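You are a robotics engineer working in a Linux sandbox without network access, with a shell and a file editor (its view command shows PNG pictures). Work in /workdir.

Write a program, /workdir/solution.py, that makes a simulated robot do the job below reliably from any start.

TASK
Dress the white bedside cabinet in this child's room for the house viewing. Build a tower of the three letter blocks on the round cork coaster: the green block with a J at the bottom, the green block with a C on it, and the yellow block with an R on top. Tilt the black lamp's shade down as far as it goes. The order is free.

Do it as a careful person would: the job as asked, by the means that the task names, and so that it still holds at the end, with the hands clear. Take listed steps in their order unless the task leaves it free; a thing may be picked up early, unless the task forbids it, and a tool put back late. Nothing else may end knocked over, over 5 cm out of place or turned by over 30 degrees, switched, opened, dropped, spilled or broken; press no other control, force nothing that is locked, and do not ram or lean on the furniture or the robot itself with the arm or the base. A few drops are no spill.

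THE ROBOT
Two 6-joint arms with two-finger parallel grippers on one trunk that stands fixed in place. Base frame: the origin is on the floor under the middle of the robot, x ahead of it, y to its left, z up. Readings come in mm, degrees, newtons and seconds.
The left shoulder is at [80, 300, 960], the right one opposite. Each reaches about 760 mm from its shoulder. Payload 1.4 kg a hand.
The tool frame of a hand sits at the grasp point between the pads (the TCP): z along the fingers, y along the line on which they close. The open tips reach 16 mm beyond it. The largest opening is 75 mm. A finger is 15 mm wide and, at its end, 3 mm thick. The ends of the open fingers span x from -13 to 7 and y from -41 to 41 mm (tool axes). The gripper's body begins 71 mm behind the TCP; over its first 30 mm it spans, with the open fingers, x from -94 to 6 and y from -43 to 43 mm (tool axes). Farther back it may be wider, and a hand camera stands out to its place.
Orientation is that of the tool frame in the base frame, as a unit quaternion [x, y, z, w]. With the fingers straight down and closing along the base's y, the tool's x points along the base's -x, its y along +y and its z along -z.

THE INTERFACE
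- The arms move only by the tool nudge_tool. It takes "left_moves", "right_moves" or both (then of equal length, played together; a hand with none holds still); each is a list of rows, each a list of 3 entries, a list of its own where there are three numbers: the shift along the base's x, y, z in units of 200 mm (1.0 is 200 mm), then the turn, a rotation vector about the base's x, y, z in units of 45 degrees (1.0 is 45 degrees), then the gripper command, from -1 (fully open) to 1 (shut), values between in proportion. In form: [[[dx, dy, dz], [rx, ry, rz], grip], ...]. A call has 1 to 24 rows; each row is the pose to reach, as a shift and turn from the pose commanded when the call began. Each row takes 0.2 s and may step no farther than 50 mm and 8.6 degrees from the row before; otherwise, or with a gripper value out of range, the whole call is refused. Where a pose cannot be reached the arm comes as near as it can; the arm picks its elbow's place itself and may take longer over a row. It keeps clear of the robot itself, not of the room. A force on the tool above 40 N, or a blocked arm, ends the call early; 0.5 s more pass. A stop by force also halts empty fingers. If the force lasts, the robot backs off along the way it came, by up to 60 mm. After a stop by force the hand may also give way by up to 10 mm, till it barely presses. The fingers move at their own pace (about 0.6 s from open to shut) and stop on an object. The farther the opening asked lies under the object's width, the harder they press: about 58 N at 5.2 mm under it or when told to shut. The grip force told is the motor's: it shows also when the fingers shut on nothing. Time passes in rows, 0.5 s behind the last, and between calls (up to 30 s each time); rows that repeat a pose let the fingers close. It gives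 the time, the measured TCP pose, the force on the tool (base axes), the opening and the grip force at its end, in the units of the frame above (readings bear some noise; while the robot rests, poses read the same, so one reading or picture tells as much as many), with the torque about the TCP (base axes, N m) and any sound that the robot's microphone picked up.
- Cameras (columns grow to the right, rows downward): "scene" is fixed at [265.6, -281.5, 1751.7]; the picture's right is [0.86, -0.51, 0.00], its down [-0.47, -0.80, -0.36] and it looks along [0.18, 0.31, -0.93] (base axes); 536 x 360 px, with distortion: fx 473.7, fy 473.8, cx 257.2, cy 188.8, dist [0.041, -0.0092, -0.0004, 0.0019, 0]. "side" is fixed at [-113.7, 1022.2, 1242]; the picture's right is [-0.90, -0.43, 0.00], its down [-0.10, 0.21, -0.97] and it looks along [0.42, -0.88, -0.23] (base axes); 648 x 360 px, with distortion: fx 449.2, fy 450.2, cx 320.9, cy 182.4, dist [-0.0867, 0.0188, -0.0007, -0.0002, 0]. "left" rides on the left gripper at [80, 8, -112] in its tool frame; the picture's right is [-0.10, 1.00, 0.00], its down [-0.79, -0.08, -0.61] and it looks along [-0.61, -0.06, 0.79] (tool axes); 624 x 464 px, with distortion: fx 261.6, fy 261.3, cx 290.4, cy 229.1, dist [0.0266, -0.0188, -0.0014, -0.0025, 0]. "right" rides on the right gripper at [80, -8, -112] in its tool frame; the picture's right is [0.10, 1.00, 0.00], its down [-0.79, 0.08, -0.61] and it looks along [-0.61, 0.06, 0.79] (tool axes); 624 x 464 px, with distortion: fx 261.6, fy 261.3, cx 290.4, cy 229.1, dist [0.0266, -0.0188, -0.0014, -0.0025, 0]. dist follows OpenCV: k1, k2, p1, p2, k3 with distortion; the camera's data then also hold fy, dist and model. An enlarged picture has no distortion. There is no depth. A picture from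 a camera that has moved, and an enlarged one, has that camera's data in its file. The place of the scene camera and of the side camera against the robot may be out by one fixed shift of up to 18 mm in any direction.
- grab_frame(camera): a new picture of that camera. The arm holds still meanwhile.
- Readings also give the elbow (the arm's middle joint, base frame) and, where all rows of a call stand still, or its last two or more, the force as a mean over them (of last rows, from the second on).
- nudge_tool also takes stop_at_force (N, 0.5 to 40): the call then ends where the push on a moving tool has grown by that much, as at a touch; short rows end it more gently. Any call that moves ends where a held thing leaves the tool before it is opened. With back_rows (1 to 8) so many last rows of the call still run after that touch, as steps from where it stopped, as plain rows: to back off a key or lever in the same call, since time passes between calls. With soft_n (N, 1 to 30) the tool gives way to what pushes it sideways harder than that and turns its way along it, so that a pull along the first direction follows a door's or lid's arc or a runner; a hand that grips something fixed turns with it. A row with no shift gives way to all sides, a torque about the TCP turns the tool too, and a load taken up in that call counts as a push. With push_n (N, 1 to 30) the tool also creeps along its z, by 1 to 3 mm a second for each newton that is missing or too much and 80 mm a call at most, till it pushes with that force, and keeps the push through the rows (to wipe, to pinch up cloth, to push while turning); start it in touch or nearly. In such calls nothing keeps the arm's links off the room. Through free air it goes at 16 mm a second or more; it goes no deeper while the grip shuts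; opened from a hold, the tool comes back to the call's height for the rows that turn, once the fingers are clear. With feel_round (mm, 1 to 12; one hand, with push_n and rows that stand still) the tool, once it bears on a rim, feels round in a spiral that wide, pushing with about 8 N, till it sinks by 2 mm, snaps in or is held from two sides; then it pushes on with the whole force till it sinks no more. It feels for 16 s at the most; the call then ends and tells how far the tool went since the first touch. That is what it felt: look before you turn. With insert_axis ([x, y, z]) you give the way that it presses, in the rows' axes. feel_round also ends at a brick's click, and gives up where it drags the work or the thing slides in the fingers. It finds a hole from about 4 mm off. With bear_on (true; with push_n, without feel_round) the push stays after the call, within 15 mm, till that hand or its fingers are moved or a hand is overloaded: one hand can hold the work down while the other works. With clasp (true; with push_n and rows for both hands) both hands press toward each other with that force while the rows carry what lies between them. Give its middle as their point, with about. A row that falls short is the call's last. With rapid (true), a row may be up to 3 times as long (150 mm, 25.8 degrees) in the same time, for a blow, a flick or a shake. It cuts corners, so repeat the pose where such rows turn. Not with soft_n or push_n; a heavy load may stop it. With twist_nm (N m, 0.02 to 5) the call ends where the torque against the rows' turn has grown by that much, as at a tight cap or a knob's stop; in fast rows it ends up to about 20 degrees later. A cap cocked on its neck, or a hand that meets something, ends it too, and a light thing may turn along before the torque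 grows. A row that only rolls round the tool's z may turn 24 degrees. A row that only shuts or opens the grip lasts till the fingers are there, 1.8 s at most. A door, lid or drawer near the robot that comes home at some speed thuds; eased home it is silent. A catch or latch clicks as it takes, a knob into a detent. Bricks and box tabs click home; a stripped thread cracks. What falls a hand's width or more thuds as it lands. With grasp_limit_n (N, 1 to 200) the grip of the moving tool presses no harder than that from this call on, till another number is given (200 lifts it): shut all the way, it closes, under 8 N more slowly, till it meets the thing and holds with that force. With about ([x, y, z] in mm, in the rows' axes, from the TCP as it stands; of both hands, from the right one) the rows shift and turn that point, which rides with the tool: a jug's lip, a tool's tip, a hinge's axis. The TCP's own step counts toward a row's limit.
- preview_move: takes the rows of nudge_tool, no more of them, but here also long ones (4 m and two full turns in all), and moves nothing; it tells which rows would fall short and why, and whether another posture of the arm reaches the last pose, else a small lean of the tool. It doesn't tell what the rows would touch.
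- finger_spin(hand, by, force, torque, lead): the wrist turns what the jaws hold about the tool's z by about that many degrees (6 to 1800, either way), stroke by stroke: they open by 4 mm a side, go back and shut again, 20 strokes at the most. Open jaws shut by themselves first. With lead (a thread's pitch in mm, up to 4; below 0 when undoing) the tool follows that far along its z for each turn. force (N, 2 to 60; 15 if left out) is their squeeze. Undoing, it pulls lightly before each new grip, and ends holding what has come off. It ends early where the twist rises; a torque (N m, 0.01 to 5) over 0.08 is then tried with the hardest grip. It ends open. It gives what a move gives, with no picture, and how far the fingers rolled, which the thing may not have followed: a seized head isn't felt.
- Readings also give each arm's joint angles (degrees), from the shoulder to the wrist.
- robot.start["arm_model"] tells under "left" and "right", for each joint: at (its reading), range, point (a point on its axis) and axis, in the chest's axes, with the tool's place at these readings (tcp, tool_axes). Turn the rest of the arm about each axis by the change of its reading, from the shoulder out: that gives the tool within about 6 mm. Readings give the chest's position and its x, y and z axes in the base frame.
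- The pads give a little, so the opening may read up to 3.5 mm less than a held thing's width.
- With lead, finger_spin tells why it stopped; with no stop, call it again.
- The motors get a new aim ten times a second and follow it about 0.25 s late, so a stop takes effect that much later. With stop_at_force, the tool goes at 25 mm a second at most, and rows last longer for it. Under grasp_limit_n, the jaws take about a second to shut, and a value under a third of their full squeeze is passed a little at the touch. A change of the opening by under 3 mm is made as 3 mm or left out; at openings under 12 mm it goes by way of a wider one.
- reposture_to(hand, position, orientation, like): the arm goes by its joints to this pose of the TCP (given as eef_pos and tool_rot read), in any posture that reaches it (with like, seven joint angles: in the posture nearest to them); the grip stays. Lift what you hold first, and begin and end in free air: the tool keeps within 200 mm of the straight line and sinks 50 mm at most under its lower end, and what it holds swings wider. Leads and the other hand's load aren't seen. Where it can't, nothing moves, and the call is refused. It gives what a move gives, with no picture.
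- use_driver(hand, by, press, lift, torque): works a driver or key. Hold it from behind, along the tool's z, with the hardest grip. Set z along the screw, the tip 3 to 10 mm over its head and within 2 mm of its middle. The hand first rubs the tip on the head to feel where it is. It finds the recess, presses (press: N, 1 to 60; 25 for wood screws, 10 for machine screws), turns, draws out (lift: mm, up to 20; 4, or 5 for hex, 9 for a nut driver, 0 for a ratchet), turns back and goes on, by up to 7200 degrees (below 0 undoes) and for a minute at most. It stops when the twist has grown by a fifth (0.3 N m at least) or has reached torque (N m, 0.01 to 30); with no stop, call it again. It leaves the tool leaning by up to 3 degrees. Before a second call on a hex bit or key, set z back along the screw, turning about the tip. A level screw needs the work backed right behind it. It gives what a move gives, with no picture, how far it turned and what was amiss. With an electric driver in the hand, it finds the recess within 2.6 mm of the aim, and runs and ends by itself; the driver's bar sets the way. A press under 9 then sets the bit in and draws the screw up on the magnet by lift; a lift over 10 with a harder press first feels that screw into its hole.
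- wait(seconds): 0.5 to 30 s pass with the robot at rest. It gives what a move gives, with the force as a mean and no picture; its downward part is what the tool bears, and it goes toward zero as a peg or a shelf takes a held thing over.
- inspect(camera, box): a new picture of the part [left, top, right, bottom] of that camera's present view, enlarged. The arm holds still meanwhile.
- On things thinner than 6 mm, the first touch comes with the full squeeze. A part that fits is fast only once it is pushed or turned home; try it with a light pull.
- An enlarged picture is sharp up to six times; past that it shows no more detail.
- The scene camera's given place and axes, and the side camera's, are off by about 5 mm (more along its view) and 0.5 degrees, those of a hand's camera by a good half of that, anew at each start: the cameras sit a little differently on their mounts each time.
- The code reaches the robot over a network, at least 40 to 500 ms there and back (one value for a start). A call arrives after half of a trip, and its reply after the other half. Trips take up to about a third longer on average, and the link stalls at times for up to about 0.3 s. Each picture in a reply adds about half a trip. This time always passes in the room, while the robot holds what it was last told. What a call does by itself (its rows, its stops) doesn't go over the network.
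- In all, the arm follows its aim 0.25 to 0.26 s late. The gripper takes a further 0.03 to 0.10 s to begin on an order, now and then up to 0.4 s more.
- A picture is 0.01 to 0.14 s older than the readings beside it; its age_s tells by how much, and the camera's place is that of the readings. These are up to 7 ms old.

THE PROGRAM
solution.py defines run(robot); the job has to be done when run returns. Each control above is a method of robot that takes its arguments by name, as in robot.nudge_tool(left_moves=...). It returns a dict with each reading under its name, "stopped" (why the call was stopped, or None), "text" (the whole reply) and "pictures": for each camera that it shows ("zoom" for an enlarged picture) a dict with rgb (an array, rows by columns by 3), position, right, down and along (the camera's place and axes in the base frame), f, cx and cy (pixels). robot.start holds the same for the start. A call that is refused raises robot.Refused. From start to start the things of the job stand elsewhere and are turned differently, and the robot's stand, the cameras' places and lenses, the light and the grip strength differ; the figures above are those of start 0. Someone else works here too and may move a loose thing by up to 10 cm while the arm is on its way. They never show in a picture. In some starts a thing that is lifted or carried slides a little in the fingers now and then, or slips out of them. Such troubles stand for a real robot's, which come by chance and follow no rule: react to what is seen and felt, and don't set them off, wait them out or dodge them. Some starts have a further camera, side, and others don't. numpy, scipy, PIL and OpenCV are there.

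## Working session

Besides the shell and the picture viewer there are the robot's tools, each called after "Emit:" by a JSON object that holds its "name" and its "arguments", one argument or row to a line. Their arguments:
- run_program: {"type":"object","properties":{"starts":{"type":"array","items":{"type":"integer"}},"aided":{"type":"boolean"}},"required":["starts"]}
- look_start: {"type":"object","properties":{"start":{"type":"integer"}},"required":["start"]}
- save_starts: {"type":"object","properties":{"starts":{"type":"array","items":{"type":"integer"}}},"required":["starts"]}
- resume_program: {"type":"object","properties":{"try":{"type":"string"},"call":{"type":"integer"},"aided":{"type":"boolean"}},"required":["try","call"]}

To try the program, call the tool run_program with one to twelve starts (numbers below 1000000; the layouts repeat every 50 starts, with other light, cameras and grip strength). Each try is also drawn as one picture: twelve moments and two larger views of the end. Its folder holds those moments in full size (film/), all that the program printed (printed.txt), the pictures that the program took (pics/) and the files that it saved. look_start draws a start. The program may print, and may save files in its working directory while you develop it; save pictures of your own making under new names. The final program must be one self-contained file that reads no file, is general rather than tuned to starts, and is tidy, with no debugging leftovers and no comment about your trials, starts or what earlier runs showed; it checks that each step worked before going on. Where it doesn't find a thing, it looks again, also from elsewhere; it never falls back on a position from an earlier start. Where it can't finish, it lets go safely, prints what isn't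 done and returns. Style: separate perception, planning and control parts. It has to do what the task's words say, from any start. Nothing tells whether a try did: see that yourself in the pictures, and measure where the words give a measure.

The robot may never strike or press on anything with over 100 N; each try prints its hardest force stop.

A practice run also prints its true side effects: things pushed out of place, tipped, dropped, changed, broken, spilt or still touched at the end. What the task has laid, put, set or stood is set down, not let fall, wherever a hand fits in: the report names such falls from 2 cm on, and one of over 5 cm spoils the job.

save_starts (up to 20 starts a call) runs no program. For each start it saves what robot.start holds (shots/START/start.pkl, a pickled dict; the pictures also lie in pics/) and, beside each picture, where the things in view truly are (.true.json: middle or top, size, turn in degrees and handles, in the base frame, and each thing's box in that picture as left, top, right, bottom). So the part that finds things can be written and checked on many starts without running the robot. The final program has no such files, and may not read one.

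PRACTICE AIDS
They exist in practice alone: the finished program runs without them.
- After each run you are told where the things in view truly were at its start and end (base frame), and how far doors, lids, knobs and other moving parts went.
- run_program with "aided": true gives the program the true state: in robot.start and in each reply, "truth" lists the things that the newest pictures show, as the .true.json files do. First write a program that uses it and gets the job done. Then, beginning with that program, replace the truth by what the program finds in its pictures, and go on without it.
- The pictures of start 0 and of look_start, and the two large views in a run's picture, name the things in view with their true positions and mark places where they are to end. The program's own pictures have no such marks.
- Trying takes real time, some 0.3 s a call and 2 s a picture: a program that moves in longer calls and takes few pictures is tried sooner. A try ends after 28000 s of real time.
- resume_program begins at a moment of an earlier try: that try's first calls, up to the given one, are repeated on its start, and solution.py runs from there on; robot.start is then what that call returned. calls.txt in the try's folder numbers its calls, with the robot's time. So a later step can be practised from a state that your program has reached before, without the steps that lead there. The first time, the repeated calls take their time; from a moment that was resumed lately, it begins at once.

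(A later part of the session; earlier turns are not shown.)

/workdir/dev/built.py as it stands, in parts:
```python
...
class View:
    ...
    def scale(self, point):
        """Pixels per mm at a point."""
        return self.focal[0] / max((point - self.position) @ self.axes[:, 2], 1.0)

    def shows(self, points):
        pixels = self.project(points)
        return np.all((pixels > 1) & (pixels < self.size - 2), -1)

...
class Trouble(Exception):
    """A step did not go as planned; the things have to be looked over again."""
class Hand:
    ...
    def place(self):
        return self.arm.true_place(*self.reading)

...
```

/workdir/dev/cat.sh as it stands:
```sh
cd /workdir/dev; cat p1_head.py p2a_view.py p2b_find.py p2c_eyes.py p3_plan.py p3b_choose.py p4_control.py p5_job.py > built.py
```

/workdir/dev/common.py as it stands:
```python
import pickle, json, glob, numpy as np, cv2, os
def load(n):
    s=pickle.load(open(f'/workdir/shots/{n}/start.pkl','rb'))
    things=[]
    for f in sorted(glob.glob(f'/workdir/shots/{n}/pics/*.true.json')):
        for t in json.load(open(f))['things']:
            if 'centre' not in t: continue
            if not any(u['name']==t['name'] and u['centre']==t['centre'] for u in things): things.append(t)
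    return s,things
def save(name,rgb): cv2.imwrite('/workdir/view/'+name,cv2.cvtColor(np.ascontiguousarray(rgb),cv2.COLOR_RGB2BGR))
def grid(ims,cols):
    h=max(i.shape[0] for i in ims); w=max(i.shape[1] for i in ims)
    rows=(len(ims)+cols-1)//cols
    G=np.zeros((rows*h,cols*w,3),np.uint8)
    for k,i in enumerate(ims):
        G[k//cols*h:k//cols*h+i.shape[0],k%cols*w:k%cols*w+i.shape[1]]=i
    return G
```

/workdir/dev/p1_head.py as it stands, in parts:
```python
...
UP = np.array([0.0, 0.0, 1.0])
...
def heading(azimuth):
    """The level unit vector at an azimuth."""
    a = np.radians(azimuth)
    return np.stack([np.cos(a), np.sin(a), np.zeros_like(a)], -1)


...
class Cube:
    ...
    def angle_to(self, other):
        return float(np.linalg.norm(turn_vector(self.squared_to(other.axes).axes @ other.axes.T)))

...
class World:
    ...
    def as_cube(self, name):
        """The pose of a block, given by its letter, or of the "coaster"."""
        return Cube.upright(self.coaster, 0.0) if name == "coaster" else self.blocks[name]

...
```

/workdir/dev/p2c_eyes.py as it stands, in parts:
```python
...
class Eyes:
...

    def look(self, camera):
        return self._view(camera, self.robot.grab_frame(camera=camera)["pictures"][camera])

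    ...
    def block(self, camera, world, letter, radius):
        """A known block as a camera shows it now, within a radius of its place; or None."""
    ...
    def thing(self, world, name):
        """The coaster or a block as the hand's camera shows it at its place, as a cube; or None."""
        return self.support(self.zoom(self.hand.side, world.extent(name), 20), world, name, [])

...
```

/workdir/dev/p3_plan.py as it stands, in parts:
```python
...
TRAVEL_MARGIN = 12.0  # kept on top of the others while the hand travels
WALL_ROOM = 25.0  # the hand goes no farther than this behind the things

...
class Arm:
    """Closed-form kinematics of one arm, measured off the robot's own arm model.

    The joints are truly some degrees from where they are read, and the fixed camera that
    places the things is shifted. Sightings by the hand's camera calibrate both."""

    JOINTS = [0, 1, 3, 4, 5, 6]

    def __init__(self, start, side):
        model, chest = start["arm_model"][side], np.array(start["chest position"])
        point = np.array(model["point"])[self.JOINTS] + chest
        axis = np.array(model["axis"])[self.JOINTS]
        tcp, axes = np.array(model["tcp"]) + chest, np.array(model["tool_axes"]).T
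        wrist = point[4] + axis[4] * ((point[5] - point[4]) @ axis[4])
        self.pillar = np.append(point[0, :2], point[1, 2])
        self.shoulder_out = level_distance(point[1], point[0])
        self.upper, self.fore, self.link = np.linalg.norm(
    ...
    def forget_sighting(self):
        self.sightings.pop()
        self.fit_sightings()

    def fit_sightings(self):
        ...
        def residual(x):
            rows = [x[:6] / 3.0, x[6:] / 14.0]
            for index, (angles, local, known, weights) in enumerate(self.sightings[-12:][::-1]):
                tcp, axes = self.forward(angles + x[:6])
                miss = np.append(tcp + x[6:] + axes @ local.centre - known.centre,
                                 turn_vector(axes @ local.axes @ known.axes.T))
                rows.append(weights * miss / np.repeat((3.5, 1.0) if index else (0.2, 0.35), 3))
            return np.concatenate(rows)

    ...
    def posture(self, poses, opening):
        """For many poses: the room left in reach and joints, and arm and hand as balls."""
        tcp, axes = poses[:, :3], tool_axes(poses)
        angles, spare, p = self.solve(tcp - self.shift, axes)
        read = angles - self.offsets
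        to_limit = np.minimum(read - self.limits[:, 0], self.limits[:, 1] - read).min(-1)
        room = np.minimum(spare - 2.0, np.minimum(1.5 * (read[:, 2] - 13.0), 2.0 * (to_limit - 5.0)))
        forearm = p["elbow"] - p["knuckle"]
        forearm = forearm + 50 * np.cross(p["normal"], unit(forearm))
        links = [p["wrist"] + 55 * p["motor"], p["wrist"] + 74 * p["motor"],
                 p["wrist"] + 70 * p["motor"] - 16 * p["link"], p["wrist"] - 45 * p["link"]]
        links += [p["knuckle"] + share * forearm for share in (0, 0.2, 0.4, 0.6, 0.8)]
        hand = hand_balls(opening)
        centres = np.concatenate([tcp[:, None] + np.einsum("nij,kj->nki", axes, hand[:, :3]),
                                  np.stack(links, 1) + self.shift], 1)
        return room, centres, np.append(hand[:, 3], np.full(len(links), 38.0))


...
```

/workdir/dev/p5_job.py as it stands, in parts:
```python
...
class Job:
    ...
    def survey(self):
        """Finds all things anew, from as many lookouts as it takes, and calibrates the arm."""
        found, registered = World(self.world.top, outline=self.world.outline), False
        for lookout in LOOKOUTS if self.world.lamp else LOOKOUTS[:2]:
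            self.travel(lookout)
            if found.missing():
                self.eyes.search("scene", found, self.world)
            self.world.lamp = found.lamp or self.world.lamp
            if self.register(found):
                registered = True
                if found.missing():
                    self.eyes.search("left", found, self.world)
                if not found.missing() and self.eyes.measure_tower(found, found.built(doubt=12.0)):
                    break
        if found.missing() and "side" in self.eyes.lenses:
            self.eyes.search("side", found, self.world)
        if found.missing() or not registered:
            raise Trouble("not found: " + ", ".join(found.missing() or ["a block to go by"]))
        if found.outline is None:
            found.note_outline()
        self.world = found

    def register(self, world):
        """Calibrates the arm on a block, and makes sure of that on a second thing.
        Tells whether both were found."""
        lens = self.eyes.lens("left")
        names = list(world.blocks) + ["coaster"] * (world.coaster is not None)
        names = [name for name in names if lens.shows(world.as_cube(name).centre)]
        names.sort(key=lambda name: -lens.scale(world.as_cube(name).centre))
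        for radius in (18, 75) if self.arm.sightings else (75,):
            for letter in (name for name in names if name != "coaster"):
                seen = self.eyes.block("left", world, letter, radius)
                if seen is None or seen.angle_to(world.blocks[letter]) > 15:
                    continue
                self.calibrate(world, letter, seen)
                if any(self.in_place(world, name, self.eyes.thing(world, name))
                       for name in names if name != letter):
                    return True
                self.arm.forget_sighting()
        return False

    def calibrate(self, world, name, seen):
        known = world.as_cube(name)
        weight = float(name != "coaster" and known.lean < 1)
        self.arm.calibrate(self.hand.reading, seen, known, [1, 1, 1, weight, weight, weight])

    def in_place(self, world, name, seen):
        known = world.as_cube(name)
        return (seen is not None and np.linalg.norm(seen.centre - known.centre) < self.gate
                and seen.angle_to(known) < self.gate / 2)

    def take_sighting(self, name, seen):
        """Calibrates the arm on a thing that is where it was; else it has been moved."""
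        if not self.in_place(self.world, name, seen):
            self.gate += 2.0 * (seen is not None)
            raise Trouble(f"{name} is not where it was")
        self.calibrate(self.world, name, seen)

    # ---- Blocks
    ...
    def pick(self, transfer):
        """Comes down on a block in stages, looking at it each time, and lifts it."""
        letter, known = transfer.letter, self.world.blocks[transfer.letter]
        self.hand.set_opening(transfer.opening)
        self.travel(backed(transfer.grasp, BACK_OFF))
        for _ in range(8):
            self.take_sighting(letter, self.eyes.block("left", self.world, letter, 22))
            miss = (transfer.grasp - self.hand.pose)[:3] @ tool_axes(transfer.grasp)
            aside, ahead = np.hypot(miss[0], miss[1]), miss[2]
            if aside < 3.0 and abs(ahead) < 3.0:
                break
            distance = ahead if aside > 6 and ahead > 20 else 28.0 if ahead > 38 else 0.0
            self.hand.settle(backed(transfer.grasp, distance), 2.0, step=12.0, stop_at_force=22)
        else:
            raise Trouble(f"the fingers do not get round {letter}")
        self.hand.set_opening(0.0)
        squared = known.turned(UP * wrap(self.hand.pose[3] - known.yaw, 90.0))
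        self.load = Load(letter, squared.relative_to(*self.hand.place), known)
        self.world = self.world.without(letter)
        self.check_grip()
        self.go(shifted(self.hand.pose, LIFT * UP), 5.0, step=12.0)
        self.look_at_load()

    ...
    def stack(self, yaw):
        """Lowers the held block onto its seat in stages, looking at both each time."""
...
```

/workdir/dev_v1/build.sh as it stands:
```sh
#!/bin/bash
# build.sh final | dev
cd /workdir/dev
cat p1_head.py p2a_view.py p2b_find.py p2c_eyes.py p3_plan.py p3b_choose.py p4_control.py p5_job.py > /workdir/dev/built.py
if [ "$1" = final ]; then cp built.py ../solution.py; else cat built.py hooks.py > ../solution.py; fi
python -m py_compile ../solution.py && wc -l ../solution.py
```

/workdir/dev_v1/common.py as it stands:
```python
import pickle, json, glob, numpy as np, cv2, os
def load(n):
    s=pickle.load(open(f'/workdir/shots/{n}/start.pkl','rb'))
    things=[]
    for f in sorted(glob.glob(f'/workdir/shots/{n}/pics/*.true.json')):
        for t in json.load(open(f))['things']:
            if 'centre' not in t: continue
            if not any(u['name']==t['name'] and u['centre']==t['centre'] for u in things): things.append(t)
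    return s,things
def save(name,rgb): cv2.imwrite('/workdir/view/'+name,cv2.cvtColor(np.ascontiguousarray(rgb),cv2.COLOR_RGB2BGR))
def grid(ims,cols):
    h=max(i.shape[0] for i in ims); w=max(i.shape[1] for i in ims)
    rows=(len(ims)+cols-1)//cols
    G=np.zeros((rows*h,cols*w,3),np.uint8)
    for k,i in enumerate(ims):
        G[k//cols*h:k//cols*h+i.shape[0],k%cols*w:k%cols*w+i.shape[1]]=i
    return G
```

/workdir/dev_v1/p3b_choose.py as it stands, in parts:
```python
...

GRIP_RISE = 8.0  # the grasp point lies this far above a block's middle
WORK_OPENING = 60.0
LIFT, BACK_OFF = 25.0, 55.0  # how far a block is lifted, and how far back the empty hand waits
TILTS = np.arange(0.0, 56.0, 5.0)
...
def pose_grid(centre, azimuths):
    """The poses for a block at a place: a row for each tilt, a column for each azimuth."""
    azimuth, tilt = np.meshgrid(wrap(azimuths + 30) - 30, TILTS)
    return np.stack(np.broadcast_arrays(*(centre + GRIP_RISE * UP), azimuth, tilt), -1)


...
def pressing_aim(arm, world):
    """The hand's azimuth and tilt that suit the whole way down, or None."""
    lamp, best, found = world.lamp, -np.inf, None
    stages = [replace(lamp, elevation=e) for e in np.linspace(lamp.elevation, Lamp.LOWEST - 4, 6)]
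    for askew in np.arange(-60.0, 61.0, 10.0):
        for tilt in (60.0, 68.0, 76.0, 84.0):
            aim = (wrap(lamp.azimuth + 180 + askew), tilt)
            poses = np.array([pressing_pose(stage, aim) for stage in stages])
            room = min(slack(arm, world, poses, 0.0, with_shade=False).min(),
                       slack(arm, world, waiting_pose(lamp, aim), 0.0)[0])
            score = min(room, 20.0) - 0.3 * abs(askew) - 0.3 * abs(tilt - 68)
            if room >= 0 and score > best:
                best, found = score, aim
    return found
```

```bash
cd /workdir/dev; python t2.py > /tmp/t2_before.txt 2>&1; cat /tmp/t2_before.txt | cut -c1-200
```

```text
 0 J  t25 sk  0 a  -2> -45 l0 e 10/ 10 p11 | C  t25 sk  0 a -46> -45 l0 e  9/ 10 p12 | R  t25 sk  0 a -35> -45 l0 e 10/ 10 p22 |  [-72.  76.] 3 1.6
 1 J  t30 sk  0 a   0> -45 l0 e  9/  9 p11 | C  t50 sk  0 a -17> -45 l0 e  9/  9 p12 | R  t35 sk  0 a -46> -45 l0 e 10/  9 p12 |  [-72.  76.] 3 1.5
 2 J  t40 sk  0 a  -9> -45 l0 e  9/  9 p11 | C  t55 sk  0 a  38> -45 l0 e  3/  8 p22 | R  t50 sk  0 a -80> -45 l0 e  8/  9 p12 |  [-82.  76.] 3 1.4
 3 J  t55 sk  0 a  17> -45 l0 e  8/  9 p11 | C  t55 sk  0 a -23> -45 l0 e  9/  9 p11 | R  t55 sk  0 a -83> -45 l0 e  8/  9 p12 |  [-82.  76.] 3 1.5
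 4 J  t30 sk  0 a  41> -25 l0 e  9/ 10 p11 | C  t25 sk -0 a   0> -25 l0 e 10/ 10 p12 | R  t35 sk  0 a  -8> -25 l0 e  9/ 10 p22 |  [-72.  84.] 2 1.6
 5 J  t25 sk  0 a -39> -35 l0 e 10/ 10 p11 | C  t55 sk -0 a -41> -35 l0 e  1/  9 p11 | R  t25 sk  0 a  -9> -35 l0 e  9/ 10 p23 |  [-72.  76.] 2 1.5
 6 J  t40 sk  0 a  19> -60 l0 e  9/  9 p11 | C  t40 sk -0 a  13> -60 l0 e  9/  9 p12 | R  t45 sk  0 a  -7> -60 l0 e  8/  8 p22 |  [-72.  84.] 2 1.4
 7 J  t45 sk  0 a -23> -45 l0 e  9/  9 p11 | C  t45 sk  0 a -25> -45 l0 e  9/  9 p11 | R  t50 sk  0 a -49> -45 l0 e  9/  9 p22 |  [-82.  76.] 3 1.5
 8 J  t25 sk  0 a   4> -30 l0 e 10/ 10 p11 | C  t30 sk -0 a -17> -30 l0 e 10/ 10 p12 | R  t35 sk -0 a  13> -30 l0 e  9/ 10 p23 |  [-72.  76.] 2 1.7
 9 J  t25 sk -0 a -32> -25 l0 e 10/ 10 p11 | C  t30 sk  0 a  28> -25 l0 e  9/ 10 p12 | R  t30 sk  0 a -74> -25 l0 e  9/ 10 p12 |  [-72.  84.] 2 1.4
10 J  t25 sk  0 a -19> -25 l0 e 10/ 10 p11 | C  t55 sk  0 a -25> -25 l0 e  9/  9 p22 | R  t40 sk  0 a -39> -25 l0 e  9/  9 p22 |  [-72.  76.] 2 1.5
11 J  t30 sk  0 a  23> -40 l0 e  9/ 10 p11 | C  t30 sk  0 a  -5> -40 l0 e 10/ 10 p12 | R  t30 sk  0 a -91> -40 l0 e  9/ 10 p22 |  [-82.  84.] 2 1.4
12 J  t35 sk -0 a -16> -30 l0 e 10/ 10 p11 | C  t55 sk-16 a  14> -30 l0 e  8/  9 p22 | R  t40 sk -0 a -10> -30 l0 e  9/  9 p12 |  [-72.  84.] 2 1.5
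13 J  t25 sk  0 a  24> -30 l0 e  9/ 10 p11 | C  t55 sk -8 a   2> -30 l0 e  8/  9 p11 | R  t25 sk  0 a  -9> -30 l0 e  9/ 10 p22 |  [-72.  84.] 2 1.4
14 J  t40 sk  0 a -43> -35 l0 e  9/  9 p11 | C  t55 sk  0 a -44> -35 l0 e  0/  9 p22 | R  t40 sk  0 a -65> -35 l0 e  9/  9 p12 |  [-82.  84.] 2 1.4
15 J  t25 sk  0 a   1> -15 l0 e 10/ 10 p11 | C  t55 sk  0 a -60> -15 l0 e -7/  9 p22 | R  t40 sk  0 a -11> -15 l0 e  9/  9 p22 |  [-72.  84.] 2 1.6
16 J  t25 sk  0 a  -3> -25 l0 e 10/ 10 p11 | C  t55 sk  0 a -30> -25 l0 e  5/  9 p22 | R  t55 sk  0 a -55> -25 l0 e  2/  9 p22 |  [-72.  84.] 2 1.5
17 J  t25 sk  0 a -56> -25 l0 e  9/ 10 p11 | C  t55 sk  0 a -36> -25 l0 e  4/  9 p11 | R  t25 sk  0 a -24> -25 l0 e 10/ 10 p12 |  [-82.  68.] 3 1.6
18 J  t30 sk -0 a  28> -35 l0 e  9/ 10 p11 | C  t30 sk  0 a  -9> -35 l0 e 10/ 10 p12 | R  t30 sk -0 a  13> -35 l0 e  9/ 10 p22 |  [-82.  76.] 3 1.6
19 J  t30 sk  0 a -38> -30 l0 e  9/ 10 p11 | C  t45 sk  0 a  -4> -30 l0 e  9/  9 p22 | R  t35 sk  0 a -70> -30 l0 e  9/ 10 p23 |  [-82.  84.] 2 1.6
20 J  t40 sk  0 a -37> -60 l0 e  9/  9 p12 | C  t45 sk  0 a   1> -60 l0 e  9/  9 p12 | R  t50 sk  0 a -25> -60 l0 e  9/  8 p12 |  [-72.  84.] 2 1.5
21 J  t40 sk  0 a -50> -35 l0 e  9/  9 p11 | C  t45 sk  0 a   8> -35 l0 e  8/  9 p22 | R  t40 sk  0 a -27> -35 l0 e  9/  9 p12 |  [-72.  76.] 3 1.6
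22 J  t25 sk  0 a  10> -35 l0 e  9/ 10 p12 | C  t25 sk  0 a  -2> -35 l0 e 10/ 10 p12 | R  t25 sk  0 a   0> -35 l0 e  9/ 10 p12 |  [-82.  84.] 2 1.4
23 J  t40 sk  0 a   1> -80 l0 e  9/  8 p11 | C  t55 sk  0 a  19> -80 l0 e  8/  8 p12 | R  t55 sk  0 a -73> -80 l0 e  8/  8 p22 |  [-82.  76.] 3 1.4
24 J  t25 sk  0 a -55> -30 l0 e  9/ 10 p11 | C  t55 sk  0 a -44> -30 l0 e -0/  9 p11 | R  t25 sk  0 a -31> -30 l0 e 10/ 10 p12 |  [-82.  76.] 2 1.5
25 J  t25 sk -0 a -32> -30 l0 e 10/ 10 p11 | C  t55 sk  0 a -36> -30 l0 e  4/  9 p22 | R  t25 sk  0 a -24> -30 l0 e 10/ 10 p23 |  [-82.  84.] 2 1.5
26 J  t25 sk -0 a -66> -35 l0 e  9/ 10 p11 | C  t30 sk -0 a -17> -35 l0 e 10/ 10 p12 | R  t25 sk  0 a -36> -35 l0 e 10/ 10 p23 |  [-82.  76.] 2 1.5
27 J  t50 sk  0 a -18> -40 l0 e  9/  9 p11 | C  t55 sk  0 a -47> -40 l0 e  6/  9 p22 | R  t55 sk  0 a -66> -40 l0 e  8/  9 p12 |  [-72.  84.] 2 1.3
28 J  t45 sk  0 a -53> -30 l0 e  9/  9 p11 | C  t55 sk  0 a -19> -30 l0 e  9/  9 p12 | R  t45 sk -0 a -53> -30 l0 e  9/  9 p12 |  [-62.  84.] 3 1.4
29 J  t35 sk -0 a   9> -40 l0 e  9/  9 p11 | C  t55 sk  0 a -27> -40 l0 e  8/  9 p21 | R  t45 sk -0 a -32> -40 l0 e  9/  9 p12 |  [-72.  76.] 3 1.5
30 J  t25 sk  0 a -60> -40 l0 e  9/ 10 p11 | C  t55 sk  0 a -24> -40 l0 e  9/  9 p22 | R  t45 sk  0 a -25> -40 l0 e  9/  9 p23 |  [-82.  84.] 2 1.4
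31 J  t35 sk  0 a -64> -35 l0 e  9/ 10 p11 | C  t35 sk -0 a  34> -35 l0 e  9/  9 p12 | R  t35 sk  0 a -62> -35 l0 e  9/ 10 p23 |  [-82.  84.] 2 1.5
32 J  t45 sk  0 a -59> -50 l0 e  8/  9 p11 | C  t50 sk  0 a -14> -50 l0 e  9/  9 p11 | R  t50 sk  0 a -47> -50 l0 e  9/  9 p12 |  [-72.  76.] 3 1.4
33 J  t25 sk -0 a -46> -25 l0 e  9/ 10 p11 | C  t50 sk-16 a  19> -25 l0 e  7/  9 p22 | R  t25 sk  0 a -34> -25 l0 e 10/ 10 p12 |  [-72.  76.] 2 1.3
34 J  t50 sk  0 a -34> -45 l0 e  9/  9 p11 | C  t55 sk  0 a  19> -45 l0 e  8/  9 p22 | R  t50 sk  0 a -21> -45 l0 e  8/  9 p22 |  [-82.  84.] 2 1.3
35 J  t25 sk -0 a   9> -20 l0 e 10/ 10 p11 | C  t45 sk  0 a   8> -20 l0 e  9/  9 p12 | R  t25 sk  0 a -43> -20 l0 e 10/ 10 p22 |  [-82.  76.] 2 1.4
36 J  t25 sk  0 a -19> -35 l0 e 10/ 10 p11 | C  t55 sk-24 a  -3> -35 l0 e  5/  9 p12 | R  t25 sk  0 a -51> -35 l0 e 10/ 10 p22 |  [-62.  84.] 2 1.3
37 J  t30 sk  0 a -25> -25 l0 e 10/  9 p11 | C  t40 sk  0 a -12> -25 l0 e  9/  9 p11 | R  t35 sk -0 a -48> -25 l0 e 10/ 10 p22 |  [-82.  76.] 3 1.4
38 J  t45 sk  0 a -61> -45 l0 e  8/  9 p11 | C  t55 sk -8 a  18> -45 l0 e  8/  8 p22 | R  t55 sk -0 a -63> -45 l0 e  8/  8 p12 |  [-72.  84.] 2 1.3
39 J  t25 sk  0 a  -8> -20 l0 e 10/ 10 p11 | C  t45 sk -8 a   8> -20 l0 e  4/  9 p12 | R  t40 sk -0 a -61> -20 l0 e  9/  9 p22 |  [-82.  76.] 2 1.3
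40 J  t25 sk  0 a -31> -30 l0 e 10/ 10 p11 | C  t40 sk-16 a   6> -30 l0 e  2/  9 p12 | R  t25 sk  0 a   8> -30 l0 e  9/ 10 p23 |  [-72.  76.] 2 1.5
41 J  t25 sk -0 a -61> -30 l0 e  9/ 10 p11 | C  t55 sk  0 a -33> -30 l0 e  6/  9 p11 | R  t40 sk  0 a -60> -30 l0 e  9/  9 p12 |  [-82.  76.] 2 1.3
42 J  t40 sk  0 a  16> -35 l0 e  9/  9 p11 | C  t45 sk  0 a  -2> -35 l0 e  9/  9 p11 | R  t40 sk  0 a -63> -35 l0 e  9/  9 p13 |  [-82.  76.] 3 1.5
43 J  t50 sk  0 a -25> -40 l0 e  9/  9 p11 | C  t55 sk  0 a  26> -40 l0 e  8/  9 p22 | R  t55 sk  0 a -55> -40 l0 e  9/  9 p12 |  [-72.  76.] 3 1.5
44 J  t40 sk  0 a  12> -75 l0 e  9/  9 p11 | C  t40 sk  0 a -23> -75 l0 e  9/  9 p12 | R  t45 sk  0 a -24> -75 l0 e  9/  8 p22 |  [-72.  76.] 3 1.4
45 J  t30 sk  0 a   7> -20 l0 e 10/ 10 p12 | C  t55 sk -0 a -35> -20 l0 e  5/  9 p12 | R  t40 sk -0 a  13> -20 l0 e  8/  9 p23 |  [-82.  76.] 3 1.5
46 J  t50 sk  0 a -53> -50 l0 e  8/  9 p11 | C  t50 sk  0 a -16> -50 l0 e  9/  9 p11 | R  t55 sk  0 a -10> -50 l0 e  8/  8 p12 |  [-62.  84.] 2 1.2
47 J  t25 sk  0 a  -4> -35 l0 e 10/ 10 p11 | C  t30 sk -0 a  -7> -35 l0 e 10/ 10 p12 | R  t25 sk  0 a -48> -35 l0 e 10/ 10 p12 |  [-82.  76.] 2 1.3
48 J  t30 sk -0 a -31> -35 l0 e 10/ 10 p11 | C  t35 sk  0 a -14> -35 l0 e 10/ 10 p12 | R  t35 sk  0 a -29> -35 l0 e  9/ 10 p22 |  [-82.  84.] 2 1.3
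49 J  t25 sk -0 a -59> -30 l0 e  9/ 10 p11 | C  t45 sk  0 a  -3> -30 l0 e  9/  9 p11 | R  t25 sk  0 a -19> -30 l0 e  9/ 10 p22 |  [-82.  76.] 2 1.7
```

```bash
cd /workdir/dev; python - <<'E'
import re
def sub(f,a,b,c=1):
    s=open(f).read(); assert s.count(a)>=1,(f,a); open(f,'w').write(s.replace(a,b,c))
sub('p3_plan.py','''        room = np.minimum(spare - 2.0, np.minimum(1.5 * (read[:, 2] - 13.0), 2.0 * (to_limit - 5.0)))
''','''        bend = np.radians(np.maximum(read[:, 2], 0))
        read_spare = self.upper + self.fore - np.abs(self.upper + self.fore * np.exp(1j * bend))
        room = np.minimum(np.minimum(spare, read_spare) - REACH_MARGIN, 2.0 * (to_limit - 5.0))
''')
sub('p3_plan.py','''WALL_ROOM = 25.0''','''REACH_MARGIN = 7.0  # a nearly straight arm cannot be steered finely
WALL_ROOM = 25.0''')
sub('p3_plan.py','''    JOINTS = [0, 1, 3, 4, 5, 6]
''','''    JOINTS = [0, 1, 3, 4, 5, 6]
    DOUBT = np.array([0.8, 1.2, 2.5, 3.5, 2.5, 4.0, 16.0, 16.0, 16.0])  # of the offsets and the shift
''')
sub('p3_plan.py','rows = [x[:6] / 3.0, x[6:] / 14.0]','rows = [x / self.DOUBT]')
sub('p3b_choose.py','''GRIP_RISE = 8.0  # the grasp point lies this far above a block's middle
''','''GRIP_RISE = 8.0  # the grasp point lies this far above a block's middle
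GRIP_SHORT = 10.0  # and, with the fingers level, this far before it
''')
sub('p3b_choose.py','''    return np.stack(np.broadcast_arrays(*(centre + GRIP_RISE * UP), azimuth, tilt), -1)
''','''    short = GRIP_SHORT * np.sin(np.radians(tilt))[..., None] * heading(azimuth)
    return np.dstack([centre + GRIP_RISE * UP - short, azimuth, tilt])
''')
E
python t2.py > /tmp/t2_after.txt 2>&1; cat /tmp/t2_after.txt | awk '{print}' | grep -E "STUCK|\*|X|e -|e  [0-4]|e-" | cut -c1-220
```

```text
15 J  t25 sk  0 a   1> -15 l0 e 10/ 10 p11 | C  t55 sk  0 a -60> -15 l0 e  1/  9 p22 | R  t40 sk  0 a -11> -15 l0 e  9/  9 p22 |  [-52.  76.] 2 1.3
33 J  t25 sk -0 a -46> -25 l0 e  9/ 10 p11 | C  t55 sk  0 a -55> -25 l0 e -0/  9 p22 | R  t25 sk  0 a -34> -25 l0 e 10/ 10 p12 |  [-72.  76.] 2 1.4
39 J  t25 sk  0 a  -8> -20 l0 e 10/ 10 p11 | C  t40 sk  0 a  16> -20 l0 e  2/  9 p12 | R  t40 sk -0 a  29> -20 l0 e  8/  9 p23 |  [-72.  76.] 2 1.5
40 J  t25 sk  0 a -31> -30 l0 e 10/ 10 p11 | C  t40 sk  0 a  22> -30 l0 e -6/  9 p12 | R  t25 sk  0 a   8> -30 l0 e  9/ 10 p23 |  [-72.  76.] 2 1.6
```

```bash
cd /workdir/dev; paste <(awk -F'|' '{print substr($1,1,3), $4}' /tmp/t2_before.txt) <(awk -F'|' '{print $2, $4}' /tmp/t2_after.txt) | column -t | cut -c1-130
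```

```text
bash: column: command not found
```

```bash
cd /workdir/dev; paste <(awk -F'|' '{print substr($1,1,3), $4}' /tmp/t2_before.txt) <(awk -F'|' '{print $2, $4}' /tmp/t2_after.txt) | cut -c1-130
```

```text
 0    [-72.  76.] 3 1.6	 C  t25 sk  0 a -46> -35 l0 e  9/ 10 p12    [-72.  76.] 3 1.5
 1    [-72.  76.] 3 1.5	 C  t45 sk  0 a -17> -45 l0 e  9/  9 p12    [-72.  76.] 3 1.6
 2    [-82.  76.] 3 1.4	 C  t55 sk  0 a  38> -50 l0 e  8/  8 p12    [-72.  76.] 3 1.6
 3    [-82.  76.] 3 1.5	 C  t50 sk  0 a -23> -50 l0 e  9/  9 p11    [-82.  76.] 3 1.4
 4    [-72.  84.] 2 1.6	 C  t25 sk -0 a   0> -25 l0 e 10/ 10 p12    [-52.  76.] 2 1.4
 5    [-72.  76.] 2 1.5	 C  t55 sk -0 a -41> -35 l0 e  8/  9 p11    [-72.  76.] 2 1.5
 6    [-72.  84.] 2 1.4	 C  t40 sk -0 a  13> -55 l0 e  9/  9 p12    [-52.  76.] 3 1.5
 7    [-82.  76.] 3 1.5	 C  t40 sk  0 a -25> -55 l0 e  9/  9 p12    [-72.  76.] 3 1.6
 8    [-72.  76.] 2 1.7	 C  t30 sk -0 a -17> -30 l0 e 10/ 10 p12    [-72.  76.] 2 1.6
 9    [-72.  84.] 2 1.4	 C  t30 sk  0 a  28> -25 l0 e  9/ 10 p12    [-52.  76.] 2 1.3
10    [-72.  76.] 2 1.5	 C  t50 sk  0 a -25> -25 l0 e  9/  9 p22    [-72.  76.] 2 1.5
11    [-82.  84.] 2 1.4	 C  t30 sk  0 a  -5> -35 l0 e 10/ 10 p12    [-62.  76.] 3 1.5
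12    [-72.  84.] 2 1.5	 C  t55 sk-16 a  14> -30 l0 e  8/  9 p22    [-52.  76.] 3 1.5
13    [-72.  84.] 2 1.4	 C  t55 sk -8 a   2> -30 l0 e  6/  9 p11    [-52.  76.] 2 1.3
14    [-82.  84.] 2 1.4	 C  t55 sk  0 a -44> -40 l0 e  6/  9 p12    [-62.  76.] 3 1.4
15    [-72.  84.] 2 1.6	 C  t55 sk  0 a -60> -15 l0 e  1/  9 p22    [-52.  76.] 2 1.3
16    [-72.  84.] 2 1.5	 C  t55 sk  0 a -30> -25 l0 e  8/  9 p22    [-52.  76.] 2 1.3
17    [-82.  68.] 3 1.6	 C  t55 sk  0 a -36> -25 l0 e  8/  9 p11    [-82.  68.] 2 1.2
18    [-82.  76.] 3 1.6	 C  t30 sk  0 a  -9> -30 l0 e 10/ 10 p11    [-72.  76.] 3 1.6
19    [-82.  84.] 2 1.6	 C  t45 sk  0 a  -4> -30 l0 e  9/  9 p22    [-62.  76.] 3 1.5
20    [-72.  84.] 2 1.5	 C  t40 sk  0 a   1> -60 l0 e  9/  9 p12    [-52.  76.] 3 1.4
21    [-72.  76.] 3 1.6	 C  t45 sk  0 a   8> -40 l0 e  9/  9 p22    [-72.  76.] 3 1.5
22    [-82.  84.] 2 1.4	 C  t25 sk  0 a  -2> -35 l0 e 10/ 10 p12    [-62.  76.] 2 1.3
23    [-82.  76.] 3 1.4	 C  t50 sk  0 a  19> -65 l0 e  8/  8 p12    [-72.  76.] 3 1.5
24    [-82.  76.] 2 1.5	 C  t55 sk  0 a -44> -30 l0 e  6/  9 p11    [-82.  76.] 2 1.5
25    [-82.  84.] 2 1.5	 C  t55 sk  0 a -36> -30 l0 e  8/  9 p22    [-62.  76.] 2 1.5
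26    [-82.  76.] 2 1.5	 C  t25 sk -0 a -17> -35 l0 e 10/ 10 p12    [-82.  76.] 2 1.6
27    [-72.  84.] 2 1.3	 C  t55 sk  0 a -47> -35 l0 e  8/  9 p22    [-52.  76.] 2 1.4
28    [-62.  84.] 3 1.4	 C  t45 sk  0 a -19> -30 l0 e  9/  9 p12    [-52.  84.] 3 1.5
29    [-72.  76.] 3 1.5	 C  t50 sk  0 a -27> -30 l0 e  9/  9 p11    [-72.  76.] 3 1.5
30    [-82.  84.] 2 1.4	 C  t50 sk  0 a -24> -35 l0 e  9/  9 p12    [-62.  76.] 2 1.8
31    [-82.  84.] 2 1.5	 C  t30 sk -0 a  34> -50 l0 e  9/  9 p12    [-62.  76.] 3 1.8
32    [-72.  76.] 3 1.4	 C  t45 sk  0 a -14> -45 l0 e  9/  9 p11    [-72.  76.] 2 1.5
33    [-72.  76.] 2 1.3	 C  t55 sk  0 a -55> -25 l0 e -0/  9 p22    [-72.  76.] 2 1.4
34    [-82.  84.] 2 1.3	 C  t55 sk  0 a  19> -50 l0 e  8/  9 p22    [-62.  76.] 3 1.5
35    [-82.  76.] 2 1.4	 C  t40 sk  0 a   8> -20 l0 e  9/  9 p12    [-72.  76.] 2 1.6
36    [-62.  84.] 2 1.3	 C  t55 sk-24 a  -3> -35 l0 e  8/  9 p22    [-52.  84.] 2 1.4
37    [-82.  76.] 3 1.4	 C  t40 sk  0 a -12> -25 l0 e  9/  9 p11    [-72.  76.] 3 1.6
38    [-72.  84.] 2 1.3	 C  t55 sk -8 a  18> -30 l0 e  8/  9 p22    [-52.  76.] 3 1.4
39    [-82.  76.] 2 1.3	 C  t40 sk  0 a  16> -20 l0 e  2/  9 p12    [-72.  76.] 2 1.5
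40    [-72.  76.] 2 1.5	 C  t40 sk  0 a  22> -30 l0 e -6/  9 p12    [-72.  76.] 2 1.6
41    [-82.  76.] 2 1.3	 C  t55 sk  0 a -33> -30 l0 e  8/  9 p11    [-82.  76.] 2 1.5
42    [-82.  76.] 3 1.5	 C  t40 sk  0 a  -2> -40 l0 e  9/  9 p11    [-82.  76.] 3 1.6
43    [-72.  76.] 3 1.5	 C  t55 sk  0 a  26> -45 l0 e  7/  9 p22    [-72.  76.] 3 1.6
44    [-72.  76.] 3 1.4	 C  t40 sk  0 a -23> -60 l0 e  9/  9 p12    [-72.  76.] 3 1.5
45    [-82.  76.] 3 1.5	 C  t55 sk -0 a -35> -20 l0 e  8/  9 p12    [-72.  76.] 3 1.7
46    [-62.  84.] 2 1.2	 C  t50 sk  0 a -16> -45 l0 e  9/  9 p11    [-52.  84.] 2 1.2
47    [-82.  76.] 2 1.3	 C  t25 sk -0 a  -7> -35 l0 e 10/ 10 p12    [-82.  76.] 2 1.2
48    [-82.  84.] 2 1.3	 C  t30 sk  0 a -14> -40 l0 e 10/ 10 p12    [-62.  76.] 3 1.4
49    [-82.  76.] 2 1.7	 C  t40 sk  0 a  -3> -30 l0 e  9/  9 p11    [-82.  76.] 2 1.4
```

```bash
cd /workdir/dev; python - <<'E'
def sub(f,a,b,c=1):
    s=open(f).read(); assert s.count(a)>=1,(f,a); open(f,'w').write(s.replace(a,b,c))
sub('p3b_choose.py','min(room, 20.0)','min(room, 13.0)')
sub('p5_job.py','''            if self.register(found):
''','''            if self.register(found) or self.register(self.world):
''')
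sub('p5_job.py','''        """Calibrates the arm on a block, and makes sure of that on a second thing.
        Tells whether both were found."""
        lens = self.eyes.lens("left")
        names = list(world.blocks) + ["coaster"] * (world.coaster is not None)
        names = [name for name in names if lens.shows(world.as_cube(name).centre)]
        names.sort(key=lambda name: -lens.scale(world.as_cube(name).centre))
        for radius in (18, 75) if self.arm.sightings else (75,):
            for letter in (name for name in names if name != "coaster"):
                seen = self.eyes.block("left", world, letter, radius)
                if seen is None or seen.angle_to(world.blocks[letter]) > 15:
                    continue
                self.calibrate(world, letter, seen)
                if any(self.in_place(world, name, self.eyes.thing(world, name))
                       for name in names if name != letter):
                    return True
                self.arm.forget_sighting()
        return False
''','''        """Calibrates the arm on any block of a world. Tells whether that was possible."""
        letters = [name for name in self.eyes.in_sight(world) if name != "coaster"]
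        radii = (18, 75) if self.arm.sightings else (75,)
        return any(self.confirm(world, letter, self.eyes.block("left", world, letter, radius))
                   for radius in radii for letter in letters)

    def confirm(self, world, name, seen):
        """Calibrates the arm on a thing, if a second thing is then seen in its place."""
        if seen is None or seen.angle_to(world.as_cube(name)) > 15:
            return False
        self.calibrate(world, name, seen)
        if any(self.in_place(world, other, self.eyes.thing(world, other))
               for other in self.eyes.in_sight(world) if other != name):
            return True
        self.arm.forget_sighting()
        return False
''')
sub('p5_job.py','''        if not self.in_place(self.world, name, seen):
            self.gate += 2.0 * (seen is not None)
            raise Trouble(f"{name} is not where it was")
        self.calibrate(self.world, name, seen)
''','''        if self.in_place(self.world, name, seen):
            self.calibrate(self.world, name, seen)
        elif not self.confirm(self.world, name, seen):
            self.gate += 3.0 * (seen is not None)
            raise Trouble(f"{name} is not where it was")
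''')
sub('p5_job.py','self.eyes.block("left", self.world, letter, 22)','self.eyes.block("left", self.world, letter, 22 if look else 32)')
sub('p5_job.py','''        for _ in range(8):
            self.take_sighting(letter''','''        for look in range(8):
            self.take_sighting(letter''')
sub('p2c_eyes.py','''    def look(self, camera):
''','''    def in_sight(self, world):
        """The names of the blocks and the coaster before the hand's camera, the nearest first."""
        lens = self.lens(self.hand.side)
        names = list(world.blocks) + ["coaster"] * (world.coaster is not None)
        return sorted((name for name in names if lens.shows(world.as_cube(name).centre)),
                      key=lambda name: -lens.scale(world.as_cube(name).centre))

    def look(self, camera):
''')
E
./build.sh dev; rm -rf /workdir/runs/009* /workdir/runs/010*; rm -rf /workdir/runs/*/pics
```

```text
1754 ../solution.py
```

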